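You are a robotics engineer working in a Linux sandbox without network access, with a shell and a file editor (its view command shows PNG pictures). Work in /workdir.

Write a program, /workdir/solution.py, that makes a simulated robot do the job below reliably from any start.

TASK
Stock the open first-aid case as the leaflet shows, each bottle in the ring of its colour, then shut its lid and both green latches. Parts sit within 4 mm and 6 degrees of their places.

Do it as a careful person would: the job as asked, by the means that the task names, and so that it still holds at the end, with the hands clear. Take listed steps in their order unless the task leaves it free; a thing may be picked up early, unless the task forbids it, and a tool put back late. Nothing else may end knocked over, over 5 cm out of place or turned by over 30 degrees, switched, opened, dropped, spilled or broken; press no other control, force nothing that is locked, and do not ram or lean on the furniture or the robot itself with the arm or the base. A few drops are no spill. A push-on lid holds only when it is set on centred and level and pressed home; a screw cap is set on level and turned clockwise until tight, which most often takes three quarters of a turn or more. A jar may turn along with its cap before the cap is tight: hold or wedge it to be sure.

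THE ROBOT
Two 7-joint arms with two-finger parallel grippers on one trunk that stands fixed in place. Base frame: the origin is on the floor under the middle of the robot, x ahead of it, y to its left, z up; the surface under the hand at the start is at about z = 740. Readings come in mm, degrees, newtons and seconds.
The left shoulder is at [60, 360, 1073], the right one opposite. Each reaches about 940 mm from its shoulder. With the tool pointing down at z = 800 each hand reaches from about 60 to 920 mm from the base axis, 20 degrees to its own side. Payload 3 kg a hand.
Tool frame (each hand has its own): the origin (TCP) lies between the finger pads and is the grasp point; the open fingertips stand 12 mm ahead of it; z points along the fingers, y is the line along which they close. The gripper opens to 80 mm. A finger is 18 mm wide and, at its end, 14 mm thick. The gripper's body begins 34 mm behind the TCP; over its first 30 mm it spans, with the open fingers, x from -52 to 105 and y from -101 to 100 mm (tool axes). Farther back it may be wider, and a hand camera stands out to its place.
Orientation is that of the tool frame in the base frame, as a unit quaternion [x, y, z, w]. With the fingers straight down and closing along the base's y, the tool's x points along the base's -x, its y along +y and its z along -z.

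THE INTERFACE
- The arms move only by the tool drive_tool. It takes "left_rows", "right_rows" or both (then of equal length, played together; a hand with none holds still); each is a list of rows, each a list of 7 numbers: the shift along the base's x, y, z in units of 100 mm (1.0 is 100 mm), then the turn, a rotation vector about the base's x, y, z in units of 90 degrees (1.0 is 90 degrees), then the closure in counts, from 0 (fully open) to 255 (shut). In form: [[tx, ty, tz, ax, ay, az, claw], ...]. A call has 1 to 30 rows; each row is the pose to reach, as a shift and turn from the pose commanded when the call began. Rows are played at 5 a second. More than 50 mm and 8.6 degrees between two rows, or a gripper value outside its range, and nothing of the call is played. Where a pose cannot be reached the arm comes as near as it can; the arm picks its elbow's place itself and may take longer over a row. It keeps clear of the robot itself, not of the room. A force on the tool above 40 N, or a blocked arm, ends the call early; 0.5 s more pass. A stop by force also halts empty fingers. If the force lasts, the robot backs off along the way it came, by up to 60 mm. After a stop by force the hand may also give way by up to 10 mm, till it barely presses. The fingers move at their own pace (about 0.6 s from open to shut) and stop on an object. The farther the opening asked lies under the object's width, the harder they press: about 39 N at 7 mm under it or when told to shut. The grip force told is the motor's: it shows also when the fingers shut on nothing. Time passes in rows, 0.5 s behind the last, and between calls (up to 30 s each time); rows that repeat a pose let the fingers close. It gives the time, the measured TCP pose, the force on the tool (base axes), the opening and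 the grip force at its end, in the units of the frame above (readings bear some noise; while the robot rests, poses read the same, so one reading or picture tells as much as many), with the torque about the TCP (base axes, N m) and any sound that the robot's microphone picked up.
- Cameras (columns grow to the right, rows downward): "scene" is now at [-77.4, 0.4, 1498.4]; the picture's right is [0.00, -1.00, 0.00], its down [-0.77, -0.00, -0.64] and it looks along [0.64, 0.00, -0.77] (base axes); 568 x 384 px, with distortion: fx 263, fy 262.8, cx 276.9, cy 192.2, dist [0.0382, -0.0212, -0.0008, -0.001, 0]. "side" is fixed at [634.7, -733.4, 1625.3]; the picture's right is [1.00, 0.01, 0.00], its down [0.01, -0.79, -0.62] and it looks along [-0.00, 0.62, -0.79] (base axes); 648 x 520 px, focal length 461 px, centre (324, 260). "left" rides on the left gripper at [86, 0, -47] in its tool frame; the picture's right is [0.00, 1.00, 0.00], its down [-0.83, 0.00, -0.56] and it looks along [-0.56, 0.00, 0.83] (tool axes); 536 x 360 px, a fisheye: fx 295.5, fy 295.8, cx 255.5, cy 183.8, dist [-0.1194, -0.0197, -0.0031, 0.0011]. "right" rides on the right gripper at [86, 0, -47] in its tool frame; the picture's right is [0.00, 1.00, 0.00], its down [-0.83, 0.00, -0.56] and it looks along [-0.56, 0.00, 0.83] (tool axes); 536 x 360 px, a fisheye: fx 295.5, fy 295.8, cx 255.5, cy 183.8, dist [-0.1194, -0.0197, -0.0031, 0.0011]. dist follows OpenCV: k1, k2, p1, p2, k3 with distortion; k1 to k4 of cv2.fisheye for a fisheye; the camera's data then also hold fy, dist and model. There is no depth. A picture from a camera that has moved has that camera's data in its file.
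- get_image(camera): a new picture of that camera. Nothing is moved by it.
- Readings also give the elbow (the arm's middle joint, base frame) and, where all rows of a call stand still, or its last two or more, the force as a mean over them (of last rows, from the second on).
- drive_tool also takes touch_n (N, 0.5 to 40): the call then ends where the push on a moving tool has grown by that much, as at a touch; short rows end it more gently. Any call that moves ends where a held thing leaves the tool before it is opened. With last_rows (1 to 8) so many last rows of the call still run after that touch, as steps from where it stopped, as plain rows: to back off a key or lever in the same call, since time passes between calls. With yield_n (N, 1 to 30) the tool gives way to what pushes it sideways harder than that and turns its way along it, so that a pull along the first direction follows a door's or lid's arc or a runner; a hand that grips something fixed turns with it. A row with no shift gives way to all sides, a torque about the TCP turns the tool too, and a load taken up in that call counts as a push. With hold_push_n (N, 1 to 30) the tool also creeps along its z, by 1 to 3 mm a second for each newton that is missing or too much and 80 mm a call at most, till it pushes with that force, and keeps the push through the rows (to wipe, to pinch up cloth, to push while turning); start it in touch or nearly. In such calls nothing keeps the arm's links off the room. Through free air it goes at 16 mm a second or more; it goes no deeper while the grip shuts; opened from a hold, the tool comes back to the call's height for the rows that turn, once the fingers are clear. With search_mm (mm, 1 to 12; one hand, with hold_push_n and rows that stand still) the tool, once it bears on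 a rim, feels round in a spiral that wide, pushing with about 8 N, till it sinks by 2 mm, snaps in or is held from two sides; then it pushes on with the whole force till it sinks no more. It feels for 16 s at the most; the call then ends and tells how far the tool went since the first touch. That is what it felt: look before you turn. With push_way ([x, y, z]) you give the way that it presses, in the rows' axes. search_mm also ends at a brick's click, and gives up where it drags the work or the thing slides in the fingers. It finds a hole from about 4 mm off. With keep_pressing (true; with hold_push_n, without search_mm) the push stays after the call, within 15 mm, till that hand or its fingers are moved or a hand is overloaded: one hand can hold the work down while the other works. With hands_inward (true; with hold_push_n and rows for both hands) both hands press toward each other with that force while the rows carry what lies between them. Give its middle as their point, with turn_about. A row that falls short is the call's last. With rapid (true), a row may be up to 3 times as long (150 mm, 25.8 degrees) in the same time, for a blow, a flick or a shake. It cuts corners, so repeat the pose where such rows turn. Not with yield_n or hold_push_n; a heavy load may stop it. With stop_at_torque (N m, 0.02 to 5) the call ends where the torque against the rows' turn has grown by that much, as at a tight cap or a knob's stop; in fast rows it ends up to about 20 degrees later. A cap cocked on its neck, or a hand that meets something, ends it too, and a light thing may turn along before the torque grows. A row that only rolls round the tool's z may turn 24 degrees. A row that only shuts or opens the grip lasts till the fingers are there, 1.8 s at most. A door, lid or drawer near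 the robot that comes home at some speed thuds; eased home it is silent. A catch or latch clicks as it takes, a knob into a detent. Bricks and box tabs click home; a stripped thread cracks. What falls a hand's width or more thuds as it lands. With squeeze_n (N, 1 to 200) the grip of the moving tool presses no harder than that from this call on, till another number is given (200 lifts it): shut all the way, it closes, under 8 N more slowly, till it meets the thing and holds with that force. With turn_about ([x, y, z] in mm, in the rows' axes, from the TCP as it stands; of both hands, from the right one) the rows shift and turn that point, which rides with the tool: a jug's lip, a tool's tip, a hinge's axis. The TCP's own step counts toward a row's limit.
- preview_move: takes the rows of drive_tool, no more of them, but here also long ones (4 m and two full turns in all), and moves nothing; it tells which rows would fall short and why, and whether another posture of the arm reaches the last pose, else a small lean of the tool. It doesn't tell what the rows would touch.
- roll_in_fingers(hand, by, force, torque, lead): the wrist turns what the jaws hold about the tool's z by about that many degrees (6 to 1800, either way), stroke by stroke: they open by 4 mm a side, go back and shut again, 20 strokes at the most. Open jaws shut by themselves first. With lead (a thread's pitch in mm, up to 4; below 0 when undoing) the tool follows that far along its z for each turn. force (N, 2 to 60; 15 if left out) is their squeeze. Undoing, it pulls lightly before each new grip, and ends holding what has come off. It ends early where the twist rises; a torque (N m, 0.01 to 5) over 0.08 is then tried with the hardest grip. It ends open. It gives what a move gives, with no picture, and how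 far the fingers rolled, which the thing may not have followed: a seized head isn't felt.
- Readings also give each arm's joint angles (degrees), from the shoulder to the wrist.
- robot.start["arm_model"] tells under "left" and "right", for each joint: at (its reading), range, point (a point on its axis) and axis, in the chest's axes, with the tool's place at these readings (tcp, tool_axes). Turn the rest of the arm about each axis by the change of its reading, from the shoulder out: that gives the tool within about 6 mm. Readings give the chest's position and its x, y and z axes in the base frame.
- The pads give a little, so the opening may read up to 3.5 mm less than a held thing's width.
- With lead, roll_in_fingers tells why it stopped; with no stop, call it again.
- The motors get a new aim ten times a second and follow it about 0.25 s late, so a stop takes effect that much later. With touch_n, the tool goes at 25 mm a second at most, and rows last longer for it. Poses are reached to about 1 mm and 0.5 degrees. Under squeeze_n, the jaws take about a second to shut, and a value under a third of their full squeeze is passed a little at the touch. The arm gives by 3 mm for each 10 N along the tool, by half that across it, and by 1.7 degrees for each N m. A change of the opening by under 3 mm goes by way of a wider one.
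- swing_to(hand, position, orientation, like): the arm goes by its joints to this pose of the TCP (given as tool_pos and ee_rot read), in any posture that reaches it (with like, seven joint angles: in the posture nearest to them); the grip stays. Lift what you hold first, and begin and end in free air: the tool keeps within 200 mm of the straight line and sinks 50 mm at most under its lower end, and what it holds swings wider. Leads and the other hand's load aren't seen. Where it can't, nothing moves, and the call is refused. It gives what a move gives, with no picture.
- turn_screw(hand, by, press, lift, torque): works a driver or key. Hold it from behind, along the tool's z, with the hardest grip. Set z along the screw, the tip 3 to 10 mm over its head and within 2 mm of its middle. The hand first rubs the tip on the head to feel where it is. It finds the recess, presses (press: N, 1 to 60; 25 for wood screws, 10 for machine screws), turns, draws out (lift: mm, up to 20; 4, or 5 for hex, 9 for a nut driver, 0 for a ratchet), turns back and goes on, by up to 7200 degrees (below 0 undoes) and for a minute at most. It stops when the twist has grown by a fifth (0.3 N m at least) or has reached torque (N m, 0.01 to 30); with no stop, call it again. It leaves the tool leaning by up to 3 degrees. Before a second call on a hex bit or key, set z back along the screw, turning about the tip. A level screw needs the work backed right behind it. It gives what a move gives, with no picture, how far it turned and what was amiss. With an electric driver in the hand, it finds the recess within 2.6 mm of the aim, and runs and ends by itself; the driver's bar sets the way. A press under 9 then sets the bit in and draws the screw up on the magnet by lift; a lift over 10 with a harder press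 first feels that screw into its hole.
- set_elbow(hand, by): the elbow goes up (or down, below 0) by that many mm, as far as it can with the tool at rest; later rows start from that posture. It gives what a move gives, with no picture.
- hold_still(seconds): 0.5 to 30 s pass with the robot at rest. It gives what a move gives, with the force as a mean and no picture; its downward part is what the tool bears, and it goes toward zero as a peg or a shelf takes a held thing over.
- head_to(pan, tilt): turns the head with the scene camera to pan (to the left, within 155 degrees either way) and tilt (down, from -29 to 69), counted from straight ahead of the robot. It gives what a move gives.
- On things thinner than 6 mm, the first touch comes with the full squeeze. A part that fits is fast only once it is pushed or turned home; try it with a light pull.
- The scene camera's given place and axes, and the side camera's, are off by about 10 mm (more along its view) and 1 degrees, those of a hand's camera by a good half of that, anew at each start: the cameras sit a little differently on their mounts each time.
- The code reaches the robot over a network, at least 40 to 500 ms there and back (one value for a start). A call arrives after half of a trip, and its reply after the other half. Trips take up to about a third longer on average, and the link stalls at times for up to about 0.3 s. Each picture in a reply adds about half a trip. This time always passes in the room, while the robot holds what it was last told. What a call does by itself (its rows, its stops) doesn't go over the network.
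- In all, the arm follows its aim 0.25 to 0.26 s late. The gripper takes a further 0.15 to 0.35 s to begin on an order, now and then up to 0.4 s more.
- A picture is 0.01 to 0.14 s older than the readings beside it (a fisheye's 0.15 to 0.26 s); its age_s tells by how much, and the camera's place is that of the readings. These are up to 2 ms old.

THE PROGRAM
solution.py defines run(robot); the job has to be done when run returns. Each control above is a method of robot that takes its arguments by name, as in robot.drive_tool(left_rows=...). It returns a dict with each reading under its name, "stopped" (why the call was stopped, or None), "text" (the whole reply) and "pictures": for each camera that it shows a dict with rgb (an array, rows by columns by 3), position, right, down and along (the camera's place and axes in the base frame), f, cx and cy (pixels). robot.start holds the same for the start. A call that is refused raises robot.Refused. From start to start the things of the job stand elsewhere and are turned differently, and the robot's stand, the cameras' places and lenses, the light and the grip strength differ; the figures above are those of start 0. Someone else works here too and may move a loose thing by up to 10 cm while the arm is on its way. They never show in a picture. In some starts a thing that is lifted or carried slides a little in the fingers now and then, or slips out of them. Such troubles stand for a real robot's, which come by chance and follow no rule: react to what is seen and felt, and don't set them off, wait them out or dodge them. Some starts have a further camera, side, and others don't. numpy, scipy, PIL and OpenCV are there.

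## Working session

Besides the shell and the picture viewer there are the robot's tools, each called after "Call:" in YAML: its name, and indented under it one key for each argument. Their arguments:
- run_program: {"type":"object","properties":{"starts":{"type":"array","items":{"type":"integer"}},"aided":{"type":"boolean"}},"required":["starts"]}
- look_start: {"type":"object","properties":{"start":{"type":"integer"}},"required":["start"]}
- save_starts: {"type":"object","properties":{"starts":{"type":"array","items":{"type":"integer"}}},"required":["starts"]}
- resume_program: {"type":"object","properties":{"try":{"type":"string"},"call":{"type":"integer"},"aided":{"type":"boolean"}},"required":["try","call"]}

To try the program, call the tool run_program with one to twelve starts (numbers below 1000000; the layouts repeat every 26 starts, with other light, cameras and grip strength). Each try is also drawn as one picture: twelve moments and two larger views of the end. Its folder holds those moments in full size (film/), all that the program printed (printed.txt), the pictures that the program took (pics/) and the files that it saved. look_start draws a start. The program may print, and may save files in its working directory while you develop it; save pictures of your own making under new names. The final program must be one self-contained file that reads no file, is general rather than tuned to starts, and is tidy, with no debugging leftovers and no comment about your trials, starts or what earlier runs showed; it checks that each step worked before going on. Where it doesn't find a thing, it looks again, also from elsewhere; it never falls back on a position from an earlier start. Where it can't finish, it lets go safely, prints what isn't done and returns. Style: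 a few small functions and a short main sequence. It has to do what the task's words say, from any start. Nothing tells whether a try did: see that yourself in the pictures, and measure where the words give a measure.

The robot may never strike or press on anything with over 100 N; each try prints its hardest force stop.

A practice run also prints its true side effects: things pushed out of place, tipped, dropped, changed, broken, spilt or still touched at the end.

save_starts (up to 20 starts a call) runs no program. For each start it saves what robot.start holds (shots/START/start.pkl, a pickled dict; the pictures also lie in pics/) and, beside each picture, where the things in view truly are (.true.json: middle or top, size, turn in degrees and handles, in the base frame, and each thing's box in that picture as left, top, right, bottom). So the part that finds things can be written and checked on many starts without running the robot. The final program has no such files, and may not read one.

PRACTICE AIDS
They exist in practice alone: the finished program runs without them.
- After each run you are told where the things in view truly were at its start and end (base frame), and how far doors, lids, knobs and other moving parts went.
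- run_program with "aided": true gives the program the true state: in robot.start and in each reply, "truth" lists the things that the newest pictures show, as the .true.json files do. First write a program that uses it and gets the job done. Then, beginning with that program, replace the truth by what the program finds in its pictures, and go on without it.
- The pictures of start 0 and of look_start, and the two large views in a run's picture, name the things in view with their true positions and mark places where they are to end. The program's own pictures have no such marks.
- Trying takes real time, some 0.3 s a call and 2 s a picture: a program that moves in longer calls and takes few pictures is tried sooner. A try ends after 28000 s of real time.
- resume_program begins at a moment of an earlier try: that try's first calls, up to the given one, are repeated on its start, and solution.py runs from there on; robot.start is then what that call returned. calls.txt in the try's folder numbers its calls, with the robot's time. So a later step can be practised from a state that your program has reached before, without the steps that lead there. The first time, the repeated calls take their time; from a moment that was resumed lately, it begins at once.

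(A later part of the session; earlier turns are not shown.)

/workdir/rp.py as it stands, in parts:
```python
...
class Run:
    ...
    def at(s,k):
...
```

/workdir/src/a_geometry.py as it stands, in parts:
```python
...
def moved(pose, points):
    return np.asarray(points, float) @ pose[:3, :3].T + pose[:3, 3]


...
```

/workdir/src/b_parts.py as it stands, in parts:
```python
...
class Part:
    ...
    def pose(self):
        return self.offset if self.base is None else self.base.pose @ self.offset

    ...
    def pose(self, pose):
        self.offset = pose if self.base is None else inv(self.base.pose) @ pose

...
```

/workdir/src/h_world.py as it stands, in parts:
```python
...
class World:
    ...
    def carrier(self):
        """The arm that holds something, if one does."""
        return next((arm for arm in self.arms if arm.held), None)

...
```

Call:
run_program:
  starts: [59,61,66,67,68,69,70,71,73,74,75,76]
  aided: true

```text
start 59: the program ran to its end; ended at 1679 s after 997 calls; force stops 0; side effects: none; picture: runs/028_start59/film.png
truly, at the start (base frame, mm): first-aid case middle [414.0, 41.0, 780.0], turned -179.0 degrees; low divider middle [753.0, 274.0, 767.0], turned -93.0 degrees; tall divider middle [803.0, 271.0, 780.0], turned -93.0 degrees; chest syrup carton middle [581.0, 481.0, 760.0], turned 110.0 degrees; blue wipes pack middle [782.0, 469.0, 754.0], turned 171.0 degrees; spirit bottle middle [451.0, -251.0, 798.0], turned 85.0 degrees; lotion bottle middle [897.0, -449.0, 789.0], turned 143.0 degrees; saline bottle middle [703.0, -501.0, 788.0], turned 82.0 degrees; iodine bottle middle [615.0, -413.0, 784.0], turned 132.0 degrees; bottle carrier middle [851.0, -23.0, 784.0], turned -176.0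 degrees; sleeved gauze bandage middle [560.0, -167.0, 754.0], turned -177.0 degrees; sleeved gauze bandage middle [729.0, -267.0, 754.0], turned -156.0 degrees; pink strapping roll middle [768.0, -440.0, 752.0], turned 171.0 degrees; pink strapping roll middle [438.0, -436.0, 752.0], turned 72.0 degrees; blue strapping roll middle [567.0, -345.0, 752.0], turned 172.0 degrees; blue strapping roll middle [938.0, -341.0, 752.0], turned 141.0 degrees
truly, at the end (base frame, mm): first-aid case middle [422.0, 124.0, 780.0], turned -178.0 degrees; low divider middle [473.0, 128.0, 765.0], turned 92.0 degrees; tall divider middle [388.0, 126.0, 778.0], turned -88.0 degrees; chest syrup carton middle [515.0, 128.0, 764.0], turned 1.0 degrees; blue wipes pack middle [431.0, 126.0, 758.0], turned 2.0 degrees; spirit bottle middle [358.0, 72.0, 806.0], turned -78.0 degrees; lotion bottle middle [313.0, 173.0, 797.0], turned -50.0 degrees; saline bottle middle [309.0, 96.0, 796.0], turned -171.0 degrees; iodine bottle middle [361.0, 150.0, 792.0], turned -122.0 degrees; bottle carrier middle [335.0, 123.0, 788.0], turned -179.0 degrees; sleeved gauze bandage middle [491.0, 128.0, 806.0], turned 2.0 degrees; sleeved gauze bandage middle [532.0, 132.0, 806.0], turned -178.0 degrees; pink strapping roll middle [421.0, 178.0, 804.0], turned -81.0 degrees; pink strapping roll middle [421.0, 177.0, 829.0], turned 90.0 degrees; blue strapping roll middle [424.0, 77.0, 829.0], turned 53.0 degrees; blue strapping roll middle [424.0, 77.0, 804.0], turned 53.0 degrees
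1318s #304 ! the beige roll is not where it was
1602s #349 ! there is no clear way for the arm
The case is stocked and latched.
END 1679 real 1354 cpu 193 open: []

start 61: the program ran to its end; ended at 2535 s after 1218 calls; force stops 0; side effects: none; picture: runs/028_start61/film.png
truly, at the start (base frame, mm): first-aid case middle [640.0, -7.0, 780.0], turned 178.0 degrees; low divider middle [786.0, 219.0, 767.0], turned -109.0 degrees; tall divider middle [833.0, 202.0, 780.0], turned -109.0 degrees; chest syrup carton middle [559.0, 464.0, 760.0], turned 17.0 degrees; blue wipes pack middle [767.0, 488.0, 754.0], turned 155.0 degrees; spirit bottle middle [504.0, -382.0, 798.0], turned -72.0 degrees; lotion bottle middle [824.0, -245.0, 789.0], turned 6.0 degrees; saline bottle middle [732.0, -306.0, 788.0], turned -25.0 degrees; iodine bottle middle [669.0, -436.0, 784.0], turned -50.0 degrees; bottle carrier middle [940.0, -175.0, 784.0], turned -159.0 degrees; sleeved gauze bandage middle [569.0, -213.0, 754.0], turned 177.0 degrees; sleeved gauze bandage middle [659.0, -234.0, 754.0], turned -170.0 degrees; pink strapping roll middle [741.0, -218.0, 752.0], turned -179.0 degrees; pink strapping roll middle [403.0, -411.0, 752.0], turned 99.0 degrees; blue strapping roll middle [454.0, -137.0, 752.0], turned -179.0 degrees; blue strapping roll middle [600.0, -490.0, 752.0], turned 133.0 degrees
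truly, at the end (base frame, mm): first-aid case middle [444.0, -7.0, 780.0], turned 158.0 degrees; low divider middle [493.0, -25.0, 765.0], turned 68.0 degrees; tall divider middle [414.0, 7.0, 778.0], turned -112.0 degrees; chest syrup carton middle [530.0, -40.0, 764.0], turned 158.0 degrees; blue wipes pack middle [455.0, -9.0, 758.0], turned -22.0 degrees; spirit bottle middle [366.0, -29.0, 806.0], turned 26.0 degrees; lotion bottle middle [366.0, 81.0, 797.0], turned 29.0 degrees; saline bottle middle [331.0, 12.0, 796.0], turned 58.0 degrees; iodine bottle middle [401.0, 40.0, 792.0], turned 79.0 degrees; bottle carrier middle [366.0, 26.0, 788.0], turned 157.0 degrees; sleeved gauze bandage middle [509.0, -31.0, 806.0], turned -22.0 degrees; sleeved gauze bandage middle [547.0, -48.0, 806.0], turned 158.0 degrees; pink strapping roll middle [464.0, 40.0, 829.0], turned -126.0 degrees; pink strapping roll middle [464.0, 40.0, 804.0], turned -140.0 degrees; blue strapping roll middle [454.0, -137.0, 752.0], turned -179.0 degrees; blue strapping roll middle [427.0, -53.0, 804.0], turned 171.0 degrees
373s #48 ! a move was stopped: stopped in row 5 (left hand): the held thing left the tool; the comm
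1723s #320 ! the blue roll cannot be found or got at
(width)).hand_room(item.pose @ pose) > 0.5
  File "solution.py", line 553, in hand_room
    room = min(room, box_distance(boxes, near) - margin, (lowest(boxes, pose) - TABLE - margin) * 2)
  File "solution.py", line 496, in box_distance
    return (norm(np.maximum(beyond, 0), axis=0) + np.minimum(beyond.max(0), 0)).min(initial=np.inf)
  File "solution.py", line 2540, in late
    def late(*a): raise TimeoutError('dev time')
TimeoutError: dev time

END 2535 real 2400 cpu 901 open: ['blue roll']

start 66: the program ran to its end; ended at 1582 s after 897 calls; force stops 0; side effects: none; picture: runs/028_start66/film.png
truly, at the start (base frame, mm): first-aid case middle [672.0, -56.0, 780.0], turned 69.0 degrees; low divider middle [687.0, 222.0, 767.0], turned -87.0 degrees; tall divider middle [737.0, 225.0, 780.0], turned -87.0 degrees; chest syrup carton middle [520.0, 409.0, 760.0], turned 155.0 degrees; blue wipes pack middle [735.0, 389.0, 754.0], turned -18.0 degrees; spirit bottle middle [530.0, -419.0, 798.0], turned -42.0 degrees; lotion bottle middle [765.0, -470.0, 789.0], turned -36.0 degrees; saline bottle middle [527.0, -506.0, 788.0], turned 85.0 degrees; iodine bottle middle [366.0, -536.0, 784.0], turned 11.0 degrees; bottle carrier middle [807.0, -331.0, 784.0], turned -177.0 degrees; sleeved gauze bandage middle [467.0, -326.0, 754.0], turned 178.0 degrees; sleeved gauze bandage middle [536.0, -309.0, 754.0], turned 178.0 degrees; pink strapping roll middle [405.0, -144.0, 752.0], turned -156.0 degrees; pink strapping roll middle [691.0, -274.0, 752.0], turned -110.0 degrees; blue strapping roll middle [620.0, -348.0, 752.0], turned 24.0 degrees; blue strapping roll middle [298.0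, -396.0, 752.0], turned -170.0 degrees
truly, at the end (base frame, mm): first-aid case middle [676.0, -59.0, 780.0], turned 69.0 degrees; low divider middle [660.0, -109.0, 765.0], turned 159.0 degrees; tall divider middle [690.0, -29.0, 778.0], turned 159.0 degrees; chest syrup carton middle [645.0, -149.0, 764.0], turned -111.0 degrees; blue wipes pack middle [674.0, -70.0, 758.0], turned 69.0 degrees; spirit bottle middle [652.0, 17.0, 806.0], turned 57.0 degrees; lotion bottle middle [763.0, 20.0, 797.0], turned 62.0 degrees; saline bottle middle [693.0, 53.0, 796.0], turned -87.0 degrees; iodine bottle middle [723.0, -15.0, 792.0], turned -40.0 degrees; bottle carrier middle [708.0, 19.0, 788.0], turned 69.0 degrees; sleeved gauze bandage middle [639.0, -161.0, 806.0], turned -111.0 degrees; sleeved gauze bandage middle [654.0, -124.0, 806.0], turned -111.0 degrees; pink strapping roll middle [724.0, -77.0, 829.0], turned -133.0 degrees; pink strapping roll middle [724.0, -78.0, 804.0], turned -120.0 degrees; blue strapping roll middle [631.0, -42.0, 829.0], turned 3.0 degrees; blue strapping roll middle [631.0, -41.0, 804.0], turned 140.0 degrees
in spot
    fits = [fit((0, 0), 1)]
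  File "solution.py", line 1725, in fit
    share = track(guess, views, others, flat_freedom(part), tries=tries)
  File "solution.py", line 830, in track
    fits.append((refine(part, views, others, freedom * leash, axes, scans), bonus, part.pose))
  File "solution.py", line 814, in refine
    points, slopes, misses, weights = map(np.concatenate, zip(
ValueError: not enough values to unpack (expected 4, got 0)

END 1582 real 1464 cpu 289 open: []

start 67: the program ran to its end; ended at 597 s after 301 calls; force stops 0; side effects: none; picture: runs/028_start67/film.png
truly, at the start (base frame, mm): first-aid case middle [668.0, 53.0, 780.0], turned 175.0 degrees; low divider middle [663.0, 259.0, 767.0], turned -72.0 degrees; tall divider middle [711.0, 274.0, 780.0], turned -72.0 degrees; chest syrup carton middle [370.0, 497.0, 760.0], turned -65.0 degrees; blue wipes pack middle [710.0, 426.0, 754.0], turned 71.0 degrees; spirit bottle middle [458.0, -466.0, 798.0], turned 106.0 degrees; lotion bottle middle [441.0, -315.0, 789.0], turned 174.0 degrees; saline bottle middle [632.0, -247.0, 788.0], turned -172.0 degrees; iodine bottle middle [685.0, -407.0, 784.0], turned -37.0 degrees; bottle carrier middle [761.0, -172.0, 784.0], turned -157.0 degrees; sleeved gauze bandage middle [407.0, -190.0, 754.0], turned -177.0 degrees; sleeved gauze bandage middle [533.0, -127.0, 754.0], turned -158.0 degrees; pink strapping roll middle [435.0, 41.0, 752.0], turned -173.0 degrees; pink strapping roll middle [575.0, -334.0, 752.0], turned 177.0 degrees; blue strapping roll middle [312.0, -286.0, 752.0], turned 33.0 degrees; blue strapping roll middle [524.0, -399.0, 752.0], turned -23.0 degrees
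truly, at the end (base frame, mm): first-aid case middle [668.0, 53.0, 780.0], turned 175.0 degrees; low divider middle [330.0, 158.0, 761.0], turned 165.0 degrees; tall divider middle [711.0, 274.0, 780.0], turned -72.0 degrees; chest syrup carton middle [370.0, 497.0, 760.0], turned -65.0 degrees; blue wipes pack middle [710.0, 426.0, 754.0], turned 71.0 degrees; spirit bottle middle [458.0, -466.0, 798.0], turned 106.0 degrees; lotion bottle middle [441.0, -315.0, 789.0], turned 174.0 degrees; saline bottle middle [632.0, -247.0, 788.0], turned -172.0 degrees; iodine bottle middle [685.0, -407.0, 784.0], turned -37.0 degrees; bottle carrier middle [761.0, -172.0, 784.0], turned -157.0 degrees; sleeved gauze bandage middle [407.0, -190.0, 754.0], turned -177.0 degrees; sleeved gauze bandage middle [533.0, -127.0, 754.0], turned -158.0 degrees; pink strapping roll middle [435.0, 41.0, 752.0], turned -173.0 degrees; pink strapping roll middle [575.0, -334.0, 752.0], turned 177.0 degrees; blue strapping roll middle [312.0, -286.0, 752.0], turned 33.0 degrees; blue strapping roll middle [524.0, -399.0, 752.0], turned -23.0 degrees
138s #9 ! the grip on the low divider no longer suits
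180s #12 ! the low divider did not change hands
Not done: the low divider is not in its place; the tall divider is not in its place; the syrup carton is not in its place; the wipes pack is not in its place; the bottle carrier is not in its place; the iodine bottle is not in its place; the saline bottle is not in its place; the lotion bottle is not in its place; the spirit bottle is not in its place; the tray is not in its place; the gauze bandage is not in its place; the gauze bandage is not in its place; the blue roll is not in its place; the pink roll is not in its place; the blue roll is not in its place; the pink roll is not in its place; the beige roll is not in its place; the lid is not shut; the left latch is not shut; the right latch is not shut
END 597 real 603 cpu 86 open: ['low divider', 'tall divider', 'syrup carton']

start 68: the program ran to its end; ended at 1970 s after 1070 calls; force stops 0; side effects: none; picture: runs/028_start68/film.png
truly, at the start (base frame, mm): first-aid case middle [604.0, -36.0, 780.0], turned -90.0 degrees; low divider middle [738.0, 128.0, 767.0], turned -104.0 degrees; tall divider middle [787.0, 116.0, 780.0], turned -104.0 degrees; chest syrup carton middle [531.0, 394.0, 760.0], turned -87.0 degrees; blue wipes pack middle [650.0, 290.0, 754.0], turned 58.0 degrees; spirit bottle middle [737.0, -355.0, 798.0], turned 79.0 degrees; lotion bottle middle [378.0, -241.0, 789.0], turned 8.0 degrees; saline bottle middle [753.0, -236.0, 788.0], turned -111.0 degrees; iodine bottle middle [493.0, -474.0, 784.0], turned -138.0 degrees; bottle carrier middle [926.0, -136.0, 784.0], turned -138.0 degrees; sleeved gauze bandage middle [532.0, -301.0, 754.0], turned -179.0 degrees; sleeved gauze bandage middle [634.0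, -342.0, 754.0], turned 145.0 degrees; pink strapping roll middle [694.0, -548.0, 752.0], turned 69.0 degrees; pink strapping roll middle [894.0, -397.0, 752.0], turned 32.0 degrees; blue strapping roll middle [568.0, -471.0, 752.0], turned -175.0 degrees; blue strapping roll middle [827.0, -392.0, 752.0], turned -131.0 degrees
truly, at the end (base frame, mm): first-aid case middle [567.0, -37.0, 780.0], turned -51.0 degrees; low divider middle [532.0, 3.0, 765.0], turned 39.0 degrees; tall divider middle [587.0, -64.0, 778.0], turned 39.0 degrees; chest syrup carton middle [506.0, 36.0, 764.0], turned -51.0 degrees; blue wipes pack middle [559.0, -30.0, 758.0], turned 129.0 degrees; spirit bottle middle [644.0, -57.0, 806.0], turned 43.0 degrees; lotion bottle middle [593.0, -154.0, 797.0], turned 18.0 degrees; saline bottle middle [656.0, -109.0, 796.0], turned -87.0 degrees; iodine bottle middle [582.0, -100.0, 792.0], turned -39.0 degrees; bottle carrier middle [619.0, -105.0, 788.0], turned -51.0 degrees; sleeved gauze bandage middle [496.0, 46.0, 806.0], turned -51.0 degrees; sleeved gauze bandage middle [523.0, 16.0, 806.0], turned -51.0 degrees; pink strapping roll middle [527.0, -70.0, 804.0], turned 153.0 degrees; pink strapping roll middle [527.0, -71.0, 829.0], turned 101.0 degrees; blue strapping roll middle [604.0, -7.0, 829.0], turned -106.0 degrees; blue strapping roll middle [604.0, -6.0, 804.0], turned -106.0 degrees
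The case is stocked and latched.
END 1970 real 1512 cpu 216 open: []

start 69: the program ran to its end; ended at 1861 s after 1008 calls; force stops 0; side effects: none; picture: runs/028_start69/film.png
truly, at the start (base frame, mm): first-aid case middle [615.0, 116.0, 780.0], turned -89.0 degrees; low divider middle [696.0, 354.0, 767.0], turned -88.0 degrees; tall divider middle [745.0, 356.0, 780.0], turned -88.0 degrees; chest syrup carton middle [644.0, 495.0, 760.0], turned 84.0 degrees; blue wipes pack middle [674.0, 610.0, 754.0], turned -124.0 degrees; spirit bottle middle [653.0, -280.0, 798.0], turned 173.0 degrees; lotion bottle middle [791.0, -228.0, 789.0], turned 69.0 degrees; saline bottle middle [682.0, -80.0, 788.0], turned -67.0 degrees; iodine bottle middle [524.0, -320.0, 784.0], turned 78.0 degrees; bottle carrier middle [863.0, -6.0, 784.0], turned -173.0 degrees; sleeved gauze bandage middle [473.0, -59.0, 754.0], turned 170.0 degrees; sleeved gauze bandage middle [556.0, -146.0, 754.0], turned -166.0 degrees; pink strapping roll middle [369.0, -254.0, 752.0], turned -70.0 degrees; pink strapping roll middle [359.0, -186.0, 752.0], turned -124.0 degrees; blue strapping roll middle [481.0, -215.0, 752.0], turned -72.0 degrees; blue strapping roll middle [348.0, -14.0, 752.0], turned 41.0 degrees
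truly, at the end (base frame, mm): first-aid case middle [570.0, 77.0, 780.0], turned -49.0 degrees; low divider middle [534.0, 115.0, 765.0], turned -139.0 degrees; tall divider middle [591.0, 49.0, 778.0], turned -139.0 degrees; chest syrup carton middle [508.0, 148.0, 764.0], turned 131.0 degrees; blue wipes pack middle [560.0, 83.0, 758.0], turned 131.0 degrees; spirit bottle middle [650.0, 61.0, 806.0], turned -131.0 degrees; lotion bottle middle [599.0, -38.0, 797.0], turned 109.0 degrees; saline bottle middle [662.0, 8.0, 796.0], turned -41.0 degrees; iodine bottle middle [588.0, 15.0, 792.0], turned 73.0 degrees; bottle carrier middle [625.0, 11.0, 788.0], turned -50.0 degrees; sleeved gauze bandage middle [497.0, 159.0, 806.0], turned 131.0 degrees; sleeved gauze bandage middle [523.0, 127.0, 806.0], turned 131.0 degrees; pink strapping roll middle [532.0, 44.0, 829.0], turned -89.0 degrees; pink strapping roll middle [532.0, 43.0, 804.0], turned -158.0 degrees; blue strapping roll middle [606.0, 108.0, 829.0], turned -61.0 degrees; blue strapping roll middle [606.0, 108.0, 804.0], turned -22.0 degrees
1564s #321 ! the grip on the beige roll no longer suits
The case is stocked and latched.
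END 1861 real 1499 cpu 245 open: []

start 70: the program ran to its end; ended at 1547 s after 937 calls; force stops 0; side effects: none; picture: runs/028_start70/film.png
truly, at the start (base frame, mm): first-aid case middle [658.0, 59.0, 780.0], turned 8.0 degrees; low divider middle [790.0, 262.0, 767.0], turned -72.0 degrees; tall divider middle [837.0, 277.0, 780.0], turned -72.0 degrees; chest syrup carton middle [769.0, 549.0, 760.0], turned -78.0 degrees; blue wipes pack middle [563.0, 479.0, 754.0], turned -4.0 degrees; spirit bottle middle [784.0, -327.0, 798.0], turned 116.0 degrees; lotion bottle middle [607.0, -396.0, 789.0], turned -99.0 degrees; saline bottle middle [740.0, -92.0, 788.0], turned 136.0 degrees; iodine bottle middle [900.0, 29.0, 784.0], turned -60.0 degrees; bottle carrier middle [902.0, -185.0, 784.0], turned -161.0 degrees; sleeved gauze bandage middle [604.0, -189.0, 754.0], turned 173.0 degrees; sleeved gauze bandage middle [691.0, -242.0, 754.0], turned -171.0 degrees; pink strapping roll middle [804.0, -417.0, 752.0], turned 82.0 degrees; pink strapping roll middle [923.0, -373.0, 752.0], turned 96.0 degrees; blue strapping roll middle [776.0, -243.0, 752.0], turned -19.0 degrees; blue strapping roll middle [508.0, -238.0, 752.0], turned -73.0 degrees
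truly, at the end (base frame, mm): first-aid case middle [497.0, -67.0, 780.0], turned 47.0 degrees; low divider middle [463.0, -106.0, 765.0], turned 137.0 degrees; tall divider middle [522.0, -44.0, 778.0], turned 137.0 degrees; chest syrup carton middle [434.0, -136.0, 764.0], turned 47.0 degrees; blue wipes pack middle [492.0, -76.0, 758.0], turned 47.0 degrees; spirit bottle middle [506.0, 13.0, 806.0], turned -151.0 degrees; lotion bottle middle [610.0, -25.0, 797.0], turned 8.0 degrees; saline bottle middle [556.0, 31.0, 796.0], turned -177.0 degrees; iodine bottle middle [558.0, -43.0, 792.0], turned 48.0 degrees; bottle carrier middle [557.0, -6.0, 788.0], turned 47.0 degrees; sleeved gauze bandage middle [451.0, -117.0, 806.0], turned 47.0 degrees; sleeved gauze bandage middle [424.0, -148.0, 806.0], turned 46.0 degrees; pink strapping roll middle [535.0, -102.0, 829.0], turned 99.0 degrees; pink strapping roll middle [535.0, -103.0, 804.0], turned -97.0 degrees; blue strapping roll middle [462.0, -34.0, 829.0], turned 118.0 degrees; blue strapping roll middle [463.0, -34.0, 804.0], turned -102.0 degrees
The case is stocked and latched.
END 1547 real 1222 cpu 159 open: []

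start 71: the program ran to its end; ended at 2193 s after 1061 calls; force stops 1, the hardest at 40 N; side effects: none; picture: runs/028_start71/film.png
truly, at the start (base frame, mm): first-aid case middle [547.0, 24.0, 780.0], turned 17.0 degrees; low divider middle [727.0, 256.0, 767.0], turned -105.0 degrees; tall divider middle [775.0, 243.0, 780.0], turned -105.0 degrees; chest syrup carton middle [605.0, 451.0, 760.0], turned -66.0 degrees; blue wipes pack middle [779.0, 457.0, 754.0], turned 146.0 degrees; spirit bottle middle [897.0, -374.0, 798.0], turned -161.0 degrees; lotion bottle middle [718.0, -363.0, 789.0], turned -57.0 degrees; saline bottle middle [375.0, -185.0, 788.0], turned -177.0 degrees; iodine bottle middle [614.0, -491.0, 784.0], turned -162.0 degrees; bottle carrier middle [884.0, -169.0, 784.0], turned -101.0 degrees; sleeved gauze bandage middle [519.0, -277.0, 754.0], turned -173.0 degrees; sleeved gauze bandage middle [581.0, -276.0, 754.0], turned 171.0 degrees; pink strapping roll middle [356.0, -395.0, 752.0], turned 52.0 degrees; pink strapping roll middle [715.0, -477.0, 752.0], turned 158.0 degrees; blue strapping roll middle [697.0, -262.0, 752.0], turned 163.0 degrees; blue strapping roll middle [805.0, -332.0, 752.0], turned -94.0 degrees
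truly, at the end (base frame, mm): first-aid case middle [545.0, 22.0, 780.0], turned 16.0 degrees; low divider middle [496.0, 5.0, 765.0], turned 106.0 degrees; tall divider middle [578.0, 29.0, 778.0], turned 106.0 degrees; chest syrup carton middle [455.0, -7.0, 764.0], turned -163.0 degrees; blue wipes pack middle [536.0, 17.0, 758.0], turned 17.0 degrees; spirit bottle middle [593.0, 88.0, 806.0], turned -40.0 degrees; lotion bottle middle [662.0, 3.0, 797.0], turned -26.0 degrees; saline bottle middle [646.0, 77.0, 796.0], turned -70.0 degrees; iodine bottle middle [609.0, 12.0, 792.0], turned 26.0 degrees; bottle carrier middle [627.0, 45.0, 788.0], turned 16.0 degrees; sleeved gauze bandage middle [441.0, -10.0, 806.0], turned -164.0 degrees; sleeved gauze bandage middle [481.0, 0.0, 806.0], turned -164.0 degrees; pink strapping roll middle [560.0, -28.0, 829.0], turned 23.0 degrees; pink strapping roll middle [560.0, -28.0, 804.0], turned -126.0 degrees; blue strapping roll middle [531.0, 68.0, 829.0], turned -147.0 degrees; blue strapping roll middle [532.0, 68.0, 804.0], turned -17.0 degrees
538s #64 ! the wipes pack has slipped out
690s #84 ! a swing was stopped: stopped (right hand): the held thing left the tool; the commanded p
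The case is stocked and latched.
END 2192 real 1497 cpu 168 open: []

start 73: the program ran to its end; ended at 1813 s after 943 calls; force stops 0; side effects: none; picture: runs/028_start73/film.png
truly, at the start (base frame, mm): first-aid case middle [588.0, -68.0, 780.0], turned -97.0 degrees; low divider middle [733.0, 267.0, 767.0], turned -77.0 degrees; tall divider middle [782.0, 279.0, 780.0], turned -77.0 degrees; chest syrup carton middle [628.0, 440.0, 760.0], turned 140.0 degrees; blue wipes pack middle [788.0, 436.0, 754.0], turned -46.0 degrees; spirit bottle middle [386.0, -144.0, 798.0], turned 51.0 degrees; lotion bottle middle [695.0, -494.0, 789.0], turned 81.0 degrees; saline bottle middle [891.0, -449.0, 788.0], turned 8.0 degrees; iodine bottle middle [706.0, -331.0, 784.0], turned 116.0 degrees; bottle carrier middle [870.0, -9.0, 784.0], turned 91.0 degrees; sleeved gauze bandage middle [452.0, -295.0, 754.0], turned -144.0 degrees; sleeved gauze bandage middle [576.0, -306.0, 754.0], turned 173.0 degrees; pink strapping roll middle [619.0, -444.0, 752.0], turned 67.0 degrees; pink strapping roll middle [473.0, -478.0, 752.0], turned -123.0 degrees; blue strapping roll middle [617.0, -518.0, 752.0], turned 153.0 degrees; blue strapping roll middle [813.0, -382.0, 752.0], turned 97.0 degrees
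truly, at the end (base frame, mm): first-aid case middle [586.0, -69.0, 780.0], turned -155.0 degrees; low divider middle [633.0, -45.0, 765.0], turned 115.0 degrees; tall divider middle [554.0, -81.0, 778.0], turned 115.0 degrees; chest syrup carton middle [671.0, -27.0, 764.0], turned 25.0 degrees; blue wipes pack middle [595.0, -63.0, 758.0], turned -155.0 degrees; spirit bottle middle [547.0, -142.0, 806.0], turned 165.0 degrees; lotion bottle middle [466.0, -66.0, 797.0], turned 91.0 degrees; saline bottle middle [494.0, -138.0, 796.0], turned -132.0 degrees; iodine bottle middle [521.0, -69.0, 792.0], turned -159.0 degrees; bottle carrier middle [507.0, -103.0, 788.0], turned -156.0 degrees; sleeved gauze bandage middle [648.0, -39.0, 806.0], turned -155.0 degrees; sleeved gauze bandage middle [685.0, -23.0, 806.0], turned 25.0 degrees; pink strapping roll middle [563.0, -23.0, 829.0], turned 152.0 degrees; pink strapping roll middle [564.0, -24.0, 804.0], turned 23.0 degrees; blue strapping roll middle [605.0, -114.0, 804.0], turned -168.0 degrees; blue strapping roll middle [606.0, -113.0, 829.0], turned 17.0 degrees
The case is stocked and latched.
END 1813 real 1418 cpu 200 open: []

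start 74: the program ran to its end; ended at 2253 s after 1329 calls; force stops 0; side effects: none; picture: runs/028_start74/film.png
truly, at the start (base frame, mm): first-aid case middle [549.0, -69.0, 780.0], turned 97.0 degrees; low divider middle [716.0, 178.0, 767.0], turned -80.0 degrees; tall divider middle [765.0, 187.0, 780.0], turned -80.0 degrees; chest syrup carton middle [496.0, 391.0, 760.0], turned -179.0 degrees; blue wipes pack middle [729.0, 348.0, 754.0], turned -87.0 degrees; spirit bottle middle [330.0, -438.0, 798.0], turned -122.0 degrees; lotion bottle middle [548.0, -411.0, 789.0], turned 15.0 degrees; saline bottle middle [627.0, -271.0, 788.0], turned 18.0 degrees; iodine bottle middle [959.0, -400.0, 784.0], turned -23.0 degrees; bottle carrier middle [742.0, -278.0, 784.0], turned -8.0 degrees; sleeved gauze bandage middle [480.0, -321.0, 754.0], turned 175.0 degrees; sleeved gauze bandage middle [573.0, -295.0, 754.0], turned 179.0 degrees; pink strapping roll middle [394.0, -339.0, 752.0], turned 28.0 degrees; pink strapping roll middle [797.0, -453.0, 752.0], turned 134.0 degrees; blue strapping roll middle [469.0, -426.0, 752.0], turned 15.0 degrees; blue strapping roll middle [660.0, -505.0, 752.0], turned 43.0 degrees
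truly, at the end (base frame, mm): first-aid case middle [550.0, -70.0, 780.0], turned 97.0 degrees; low divider middle [559.0, -121.0, 765.0], turned -173.0 degrees; tall divider middle [549.0, -36.0, 778.0], turned -173.0 degrees; chest syrup carton middle [563.0, -162.0, 764.0], turned 96.0 degrees; blue wipes pack middle [555.0, -80.0, 758.0], turned 97.0 degrees; spirit bottle middle [494.0, -10.0, 806.0], turned -101.0 degrees; lotion bottle middle [591.0, 43.0, 797.0], turned 67.0 degrees; saline bottle middle [514.0, 41.0, 796.0], turned 160.0 degrees; iodine bottle middle [570.0, -7.0, 792.0], turned -104.0 degrees; bottle carrier middle [542.0, 17.0, 788.0], turned 96.0 degrees; sleeved gauze bandage middle [566.0, -178.0, 806.0], turned -83.0 degrees; sleeved gauze bandage middle [561.0, -137.0, 806.0], turned -83.0 degrees; pink strapping roll middle [603.0, -63.0, 829.0], turned 5.0 degrees; pink strapping roll middle [602.0, -63.0, 804.0], turned -174.0 degrees; blue strapping roll middle [504.0, -74.0, 804.0], turned 7.0 degrees; blue strapping roll middle [504.0, -74.0, 829.0], turned 95.0 degrees
605s #100 ! the grip on the iodine bottle no longer suits
638s #106 ! a move was stopped: the arm fell short
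923s #162 ! the iodine bottle does not go in
1725s #344 ! the gauze bandage cannot be found or got at
The case is stocked and latched.
END 2253 real 1709 cpu 188 open: []

start 75: the program ran to its end; ended at 1988 s after 1026 calls; force stops 0; side effects: none; picture: runs/028_start75/film.png
truly, at the start (base frame, mm): first-aid case middle [687.0, 62.0, 780.0], turned 0.0 degrees; low divider middle [785.0, 352.0, 767.0], turned -74.0 degrees; tall divider middle [833.0, 366.0, 780.0], turned -74.0 degrees; chest syrup carton middle [645.0, 489.0, 760.0], turned 29.0 degrees; blue wipes pack middle [793.0, 545.0, 754.0], turned -64.0 degrees; spirit bottle middle [714.0, -272.0, 798.0], turned -16.0 degrees; lotion bottle middle [848.0, -424.0, 789.0], turned -33.0 degrees; saline bottle middle [422.0, -323.0, 788.0], turned -15.0 degrees; iodine bottle middle [758.0, -339.0, 784.0], turned 119.0 degrees; bottle carrier middle [867.0, -196.0, 784.0], turned -33.0 degrees; sleeved gauze bandage middle [570.0, -215.0, 754.0], turned -178.0 degrees; sleeved gauze bandage middle [664.0, -129.0, 754.0], turned -168.0 degrees; pink strapping roll middle [440.0, -189.0, 752.0], turned 97.0 degrees; pink strapping roll middle [670.0, -349.0, 752.0], turned 8.0 degrees; blue strapping roll middle [753.0, -437.0, 752.0], turned 161.0 degrees; blue strapping roll middle [837.0, -336.0, 752.0], turned -12.0 degrees
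truly, at the end (base frame, mm): first-aid case middle [694.0, 61.0, 780.0], turned 1.0 degrees; low divider middle [642.0, 57.0, 765.0], turned -89.0 degrees; tall divider middle [728.0, 58.0, 778.0], turned -89.0 degrees; chest syrup carton middle [600.0, 57.0, 764.0], turned 1.0 degrees; blue wipes pack middle [683.0, 59.0, 758.0], turned 3.0 degrees; spirit bottle middle [756.0, 111.0, 806.0], turned 30.0 degrees; lotion bottle middle [800.0, 9.0, 797.0], turned 28.0 degrees; saline bottle middle [804.0, 87.0, 796.0], turned -164.0 degrees; iodine bottle middle [751.0, 34.0, 792.0], turned 150.0 degrees; bottle carrier middle [778.0, 60.0, 788.0], turned 1.0 degrees; sleeved gauze bandage middle [627.0, 57.0, 806.0], turned -179.0 degrees; sleeved gauze bandage middle [587.0, 57.0, 806.0], turned -179.0 degrees; pink strapping roll middle [695.0, 9.0, 804.0], turned 158.0 degrees; pink strapping roll middle [695.0, 9.0, 829.0], turned 10.0 degrees; blue strapping roll middle [693.0, 108.0, 804.0], turned -139.0 degrees; blue strapping roll middle [695.0, 108.0, 829.0], turned 34.0 degrees
216s #18 ! the grip on the low divider no longer suits
The case is stocked and latched.
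END 1988 real 1424 cpu 157 open: []

start 76: the program ran to its end; ended at 2028 s after 1301 calls; force stops 1, the hardest at 40 N; side effects: none; picture: runs/028_start76/film.png
truly, at the start (base frame, mm): first-aid case middle [638.0, 84.0, 780.0], turned 22.0 degrees; low divider middle [765.0, 315.0, 767.0], turned -90.0 degrees; tall divider middle [815.0, 315.0, 780.0], turned -90.0 degrees; chest syrup carton middle [605.0, 544.0, 760.0], turned -115.0 degrees; blue wipes pack middle [752.0, 477.0, 754.0], turned 161.0 degrees; spirit bottle middle [596.0, -354.0, 798.0], turned -170.0 degrees; lotion bottle middle [352.0, -265.0, 789.0], turned 137.0 degrees; saline bottle middle [895.0, 102.0, 788.0], turned 51.0 degrees; iodine bottle middle [788.0, -259.0, 784.0], turned 11.0 degrees; bottle carrier middle [878.0, -134.0, 784.0], turned -5.0 degrees; sleeved gauze bandage middle [452.0, -130.0, 754.0], turned -165.0 degrees; sleeved gauze bandage middle [613.0, -212.0, 754.0], turned 160.0 degrees; pink strapping roll middle [844.0, -347.0, 752.0], turned 67.0 degrees; pink strapping roll middle [627.0, -430.0, 752.0], turned 122.0 degrees; blue strapping roll middle [697.0, -161.0, 752.0], turned -123.0 degrees; blue strapping roll middle [503.0, -290.0, 752.0], turned 129.0 degrees
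truly, at the end (base frame, mm): first-aid case middle [605.0, 118.0, 780.0], turned 23.0 degrees; low divider middle [557.0, 96.0, 765.0], turned 113.0 degrees; tall divider middle [637.0, 129.0, 778.0], turned -67.0 degrees; chest syrup carton middle [518.0, 79.0, 764.0], turned -156.0 degrees; blue wipes pack middle [596.0, 113.0, 758.0], turned 23.0 degrees; spirit bottle middle [645.0, 188.0, 806.0], turned -86.0 degrees; lotion bottle middle [725.0, 112.0, 797.0], turned 10.0 degrees; saline bottle middle [698.0, 184.0, 796.0], turned 120.0 degrees; iodine bottle middle [671.0, 116.0, 792.0], turned 49.0 degrees; bottle carrier middle [685.0, 150.0, 788.0], turned 24.0 degrees; sleeved gauze bandage middle [543.0, 90.0, 806.0], turned -157.0 degrees; sleeved gauze bandage middle [505.0, 75.0, 806.0], turned -156.0 degrees; pink strapping roll middle [624.0, 72.0, 804.0], turned 45.0 degrees; pink strapping roll middle [625.0, 72.0, 829.0], turned -169.0 degrees; blue strapping roll middle [585.0, 163.0, 804.0], turned -144.0 degrees; blue strapping roll middle [586.0, 163.0, 829.0], turned -177.0 degrees
1101s #230 ! the pink roll is not where it was
1363s #288 ! the pink roll does not go in
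The case is stocked and latched.
END 2028 real 1631 cpu 186 open: []
```

```bash
cd /workdir; cat lg.sh; sh lg.sh 028_start67 100 330 150
```

```text
# usage: lg.sh run from to
awk -v a=$2 -v b=$3 '{t=$1+0} t>=a&&t<=b' /workdir/runs/*$1/log.txt | sed 's/-0\.0/0/g; s/ 0\.0/ 0/g; s/stopped: stopped in row [0-9]* ([a-z ]*): the force on the tool changed.* w=/touch w=/; s/; the commanded pose[^=]*w=/ w=/' | cut -c1-${4:-140}
113s #2 spot low divider 0.77 [0.1 0 0 0 0 -0.2] err[0.1 0.1 0]
117s #3 spot low divider 0.81 [0.4 -0.3 0 0 0 0.1] err[0.6 -0.2 0]
123s #4 grip low divider 2.30 [0.5 0.2 0.4 -0.1 0.1 0] 74
131s #5 spot case 0.79 [-0.2 0.1 0 0 0 0.1] err[-0.5 -0.3 0.1]
138s #6 spot case 0.54 [-0.4 0.2 0 0 0 0] err[-0.9 -0.1 0.1]
138s #7 side low divider [-0.4 0.2 0 0 0 0]
138s #8 load low divider 0.60 0.65 [-3.0 -0.1 -26.3 0 -34.7 0.1] err[-0.4 0.8 3.7]
138s #9 TROUBLE case the grip on the low divider no longer suits
149s #10 meet low divider 30 52 17.01
172s #11 load low divider 0.62 0.62 [-1.0 -0.4 -0.5 0.2 -0.2 0.1] err[14.5 21.3 -10.8]
175s touch w=18.5 at [577.2, -151.8, 1183.5]
180s #12 TROUBLE case the low divider did not change hands
182s #13 meet low divider 30 29 18.46
205s #14 load low divider 0.58 0.58 [1.3 0.3 -3.4 0 3.7 0] err[-10.9 21.8 13.5]
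209s touch w=18.5 at [483.5, -82.5, 1131.5]
214s #15 TROUBLE case the low divider did not change hands
218s #16 meet low divider 30 45 18.86
242s #17 load low divider 0.39 0.39 [0.5 -0.1 -1.5 0 1.9 0.1] err[5.5 29.3 -6.3]
246s touch w=18.5 at [491.2, 64.7, 1086.3]
250s #18 TROUBLE case the low divider did not change hands
254s #19 meet low divider 30 40 19.62
283s #20 load low divider 0.55 0.55 [0.4 0 -0.3 0.1 0.1 0] err[-2.2 28.1 15.7]
286s touch w=18.5 at [536.7, 7.4, 1106.1]
291s #21 TROUBLE case the low divider did not change hands
300s #22 meet low divider 30 33 18.91
323s #23 load low divider 0.48 0.48 [-0.9 0.4 -2.2 0.2 3.3 -0.2] err[-0.2 31.7 -1.4]
328s touch w=18.5 at [463.7, 106.7, 1124.3]
```

```bash
cd /workdir && cat v2.py v3.py; python v2.py 028_start67:8 028_start67:11
```

```text
from rp import *
import dev;dev.log=lambda *a:None
ims=[]
for a in sys.argv[1:]:
    n,k,*j=a.split(':');R=Run(n);w,p,V=R.at(int(k));print(R.rec[int(k)]['line'])
    for v in (V if not j else [V[int(x)] for x in j]):
        im=(v.rgb*1.2).clip(0,255).astype(np.uint8)
        for q in [p]+(w.latches if R.rec[int(k)]['tag']=='lid' else []):
            if q.offset is not None:
                for u in v.project(moved(q.pose,v.edges(q,w.solids(q))[0])): im[min(max(int(round(u[1])),0),359),min(max(int(round(u[0])),0),535)]=(255,0,0)
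        ims.append(im[::-1,::-1])
from PIL import Image
n=2 if len(ims) in(2,4) else min(len(ims),3)
while len(ims)%n: ims.append(ims[0]*0)
Image.fromarray(np.vstack([np.hstack(ims[i:i+n]) for i in range(0,len(ims),n)])).save('v1.png')
from rp import *
import dev;dev.log=lambda *a:None
ims=[]
for a in sys.argv[1:]:
    n,k,*j=a.split(':');R=Run(n);w,p,V=R.at(int(k))
    for v in (V if not j else [V[int(x)] for x in j]):
        u=v.project(moved(p.pose,p.shape.rims[:,:3]));c=(u.min(0)+u.max(0))/2;size=280;k=size/max(np.ptp(u,axis=0).max()*1.5,110)
        im=cv2.warpAffine(v.rgb,np.array([[k,0,size/2-k*c[0]],[0,k,size/2-k*c[1]]]),(size,size),flags=cv2.INTER_CUBIC);im=(im*1.3).clip(0,255).astype(np.uint8)
        for q in v.project(moved(p.pose,v.edges(p,w.solids(p))[0])): cv2.circle(im,tuple(np.round((q-c)*k+size/2).astype(int)),1,(255,0,0),-1)
        ims.append(im[::-1,::-1])
from PIL import Image
n=min(len(ims),5)
while len(ims)%n: ims.append(ims[0]*0)
Image.fromarray(np.vstack([np.hstack(ims[i:i+n]) for i in range(0,len(ims),n)])).save('v1.png')
138s #8 load low divider 0.60 0.65 [-3.0 -0.1 -26.3 -0.0 -34.7 0.1] err[-0.4 0.8 3.7]
172s #11 load low divider 0.62 0.62 [-1.0 -0.4 -0.5 0.2 -0.2 0.1] err[14.5 21.3 -10.8]
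```

View /workdir/v1.png

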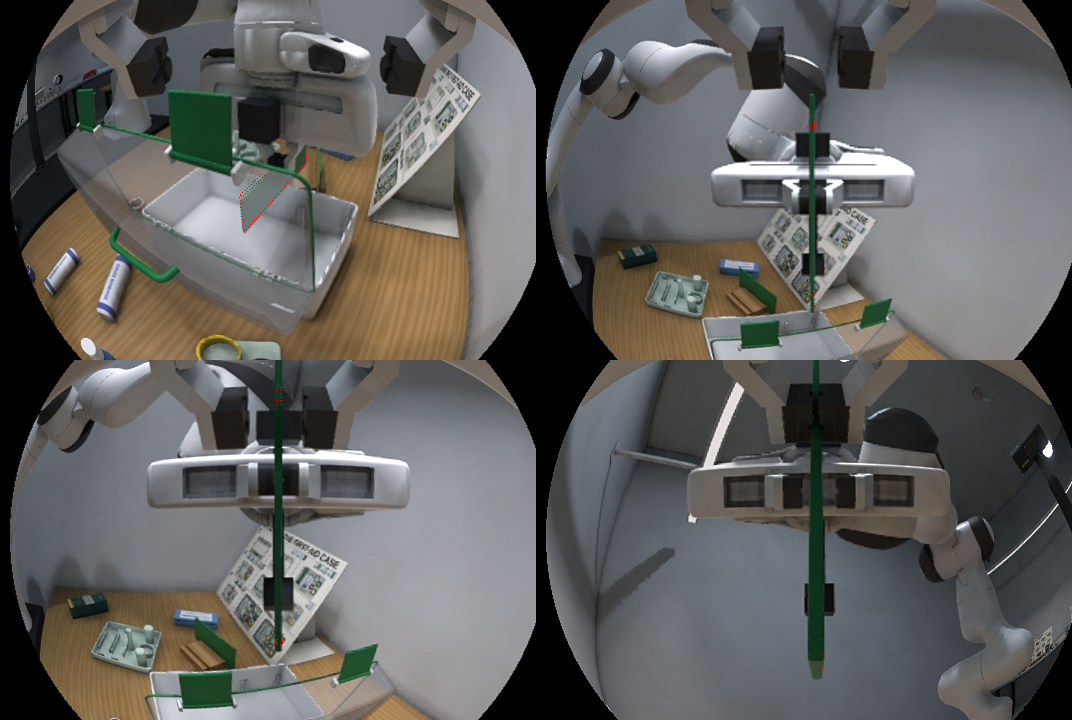

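```bash
cd /workdir && cat > t14.py <<'E'
from rp import *
n=sys.argv[1];R=Run(n)
for k in map(int,sys.argv[3:]):
    w,p,V=R.at(k);t=[t for t in R.rec[k]['truth'] if sys.argv[2] in t['name']]
    a=w.carrier()
    if t and a:
        t=t[0];print(k,{x:t[x] for x in t if x not in('name','box','boxes','handles')},'true mid in tool',moved(inv(a.pose),t['centre']),'est',moved(inv(a.pose),p.middle),'g',a.pose[2,:3])
E
python t14.py 028_start67 'low div' 4 5 6 8 11 14 17 20; python t14.py 027_start32 'div' 25 28 30 31 35 39; grep -n "#1 " runs/028_start67/log.txt; sh lg.sh 028_start75 100 330 130
```

```text
4 {'centre': [663.0, 259.0, 767.0], 'size': [158.0, 3.0, 42.0], 'yaw': -72.0, 'tilt': 0, 'foot_top_z': [746.0, 788.0]} true mid in tool [ 0.86 -0.24 19.4 ] est [ 0.46 -0.   19.4 ] g [-0. -0. -1.]
5 {'centre': [720.0, 50.0, 882.0], 'size': [158.0, 3.0, 42.0], 'yaw': -95.0, 'tilt': 0, 'foot_top_z': [860.0, 903.0]} true mid in tool [-0.28  0.45 23.1 ] est [ -1.8  -52.53 125.27] g [-0.  0. -1.]
6 {'centre': [720.0, 50.0, 882.0], 'size': [158.0, 3.0, 42.0], 'yaw': -95.0, 'tilt': 0, 'foot_top_z': [860.0, 903.0]} true mid in tool [-0.26  0.43 23.1 ] est [ -1.62 -53.02 125.23] g [-0.  0. -1.]
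8 {'centre': [720.0, 50.0, 882.0], 'size': [158.0, 3.0, 42.0], 'yaw': -95.0, 'tilt': 0, 'foot_top_z': [860.0, 903.0]} true mid in tool [-0.26  0.43 23.1 ] est [ 0.46  0.   19.4 ] g [-0.  0. -1.]
11 {'centre': [589.0, -132.0, 1180.0], 'size': [158.0, 3.0, 42.0], 'yaw': 130.0, 'tilt': 93, 'foot_top_z': [1101.0, 1260.0]} true mid in tool [-0.21 -0.67 23.09] est [ 9.41 -0.05 -3.14] g [-0.99  0.15  0.05]
14 {'centre': [492.0, -70.0, 1168.0], 'size': [158.0, 3.0, 42.0], 'yaw': -32.0, 'tilt': 45, 'foot_top_z': [1105.0, 1230.0]} true mid in tool [-0.12 -0.4  22.94] est [ 8.5 -0.4 -3.6] g [-0.6  -0.38 -0.7 ]
17 {'centre': [496.0, 94.0, 1106.0], 'size': [158.0, 3.0, 42.0], 'yaw': 28.0, 'tilt': 91, 'foot_top_z': [1027.0, 1186.0]} true mid in tool [ 5.05 -0.42 22.5 ] est [ 8.69 -0.12 -7.75] g [-1.   -0.02  0.09]
20 {'centre': [537.0, 16.0, 1141.0], 'size': [158.0, 3.0, 42.0], 'yaw': -86.0, 'tilt': 50, 'foot_top_z': [1067.0, 1215.0]} true mid in tool [ 4.74  0.17 22.4 ] est [ 8.56 -0.22 -9.6 ] g [-0.81 -0.01 -0.59]
28 {'centre': [754.0, 291.0, 762.0], 'size': [158.0, 3.0, 42.0], 'yaw': -101.0, 'tilt': 90, 'foot_top_z': [760.0, 763.0]} true mid in tool [-376.69 -263.44   80.79] est [-1.53  0.   21.6 ] g [-0.   -0.01 -1.  ]
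30 {'centre': [754.0, 291.0, 762.0], 'size': [158.0, 3.0, 42.0], 'yaw': -101.0, 'tilt': 90, 'foot_top_z': [760.0, 763.0]} true mid in tool [ 62.57 204.73 334.12] est [-1.53  0.   21.6 ] g [ 0.68 -0.46 -0.56]
31 {'centre': [754.0, 291.0, 762.0], 'size': [158.0, 3.0, 42.0], 'yaw': -101.0, 'tilt': 90, 'foot_top_z': [760.0, 763.0]} true mid in tool [ -94.87 -207.6  -280.29] est [ 5.5  -0.   33.31] g [0.87 0.46 0.18]
35 {'centre': [754.0, 291.0, 762.0], 'size': [158.0, 3.0, 42.0], 'yaw': -101.0, 'tilt': 90, 'foot_top_z': [760.0, 763.0]} true mid in tool [394.52 260.75 105.6 ] est [ 5.5  -0.   33.31] g [-0.17 -0.   -0.99]
39 {'centre': [754.0, 291.0, 762.0], 'size': [158.0, 3.0, 42.0], 'yaw': -101.0, 'tilt': 90, 'foot_top_z': [760.0, 763.0]} true mid in tool [387.36 249.89  59.22] est [ 5.5  -0.   33.31] g [-0.17 -0.   -0.98]
2:77s #1 plan low divider left direct 9.99 [0.0 0.0 40.0]
137s #2 spot low divider 0.71 [0.4 0.1 0 0 0 0] err[-0.3 0.7 0]
142s #3 spot low divider 0.66 [0.5 -0.4 0 0 0 0.2] err[0.2 0.3 0]
149s #4 grip low divider 2.30 [0.8 -0.2 -0.2 0.2 -0.1 -0.2] 65
167s #5 spot case 0.67 [0.0 0.2 0 0 0 0.2] err[-0.4 1.0 0.1]
172s #6 spot case 0.58 [1.0 0 0 0 0 -0.2] err[0.6 1.0 0.1]
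172s #7 side low divider [1.0 0 0 0 0 -0.2]
172s #8 load low divider 0.76 0.79 [1.5 0 0 -0.1 -0.1 0.3] err[0.3 0.9 -0.2]
179s #9 spot case 0.62 [0.0 -0.2 0 0 0 0] err[-0.4 0.7 0.1]
181s #10 spot case 0.58 [1.1 0.1 0 0 0 -0.2] err[0.7 0.9 0.1]
181s #11 side low divider [1.1 0.1 0 0 0 -0.2]
181s #12 load low divider 0.73 0.76 [-0.2 0.1 0 -0.1 -0.7 0] err[-0.1 2.1 -0.2]
203s touch w=2.3 at [634.4, 58.1, 784.6]
204s #13 spot case 0.39 [0.1 0 0 0 0 0] err[-0.3 1.7 0.1]
213s #14 spot case 0.68 [-0.1 -0.4 0 0 0 0] err[-0.4 1.3 0.1]
213s #15 side low divider [-0.1 -0.4 0 0 0 0]
213s #16 load low divider 0.58 0.64 [5.6 0 -2.3 0 6.9 0] err[-0.4 1.8 -0.1]
213s #17 down low divider 72 -1 [0.0 0 0 0 0 0] 3.47 14.42
216s #18 TROUBLE case the grip on the low divider no longer suits
234s #19 spot case 0.65 [-0.1 -0.5 0 0 0 0.2] err[-0.5 0.3 0.1]
244s #20 spot case 0.68 [-0.1 0.3 0 0 0 -0.1] err[-0.6 0.6 0.1]
244s #21 side low divider [-0.1 0.3 0 0 0 -0.1]
244s #22 load low divider 0.59 0.69 [-6.5 0.1 1.5 -0.2 -6.4 -0.2] err[0.2 4.9 1.5]
244s #23 TROUBLE case the grip on the low divider no longer suits
275s touch w=2.3 at [460.4, 457.9, 779.9]
280s #24 plan low divider left direct 6.87 [0.0 0 40.0]
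287s #25 spot low divider 0.69 [-0.7 0.4 0 0 0 0.2] err[-0.7 2.4 0]
292s #26 spot low divider 0.66 [0.4 -1.1 0 0 0 0.2] err[-0.3 1.3 0]
299s #27 grip low divider 2.60 [-0.1 -0.1 -0.1 0.1 -0.3 -0.2] 71
314s #28 spot case 0.64 [0.0 0.1 0 0 0 0] err[-0.4 0.4 0.1]
320s #29 spot case 0.55 [1.2 0.1 0 0 0 -0.2] err[0.8 0.5 0.1]
320s #30 side low divider [1.2 0.1 0 0 0 -0.2]
320s #31 load low divider 0.79 0.81 [0.1 0 0.3 -0.1 0 0.2] err[-0.2 1.6 0.7]
326s #32 spot case 0.62 [0.1 -0.2 0 0 0 0] err[-0.4 0.3 0.1]
328s #33 spot case 0.55 [1.2 -0.2 0 0 0 -0.3] err[0.8 0 0.1]
328s #34 side low divider [1.2 -0.2 0 0 0 -0.3]
328s #35 load low divider 0.75 0.77 [-0.1 0 -0.4 -0.1 -0.9 0.2] err[-0.4 0.8 0.1]
```

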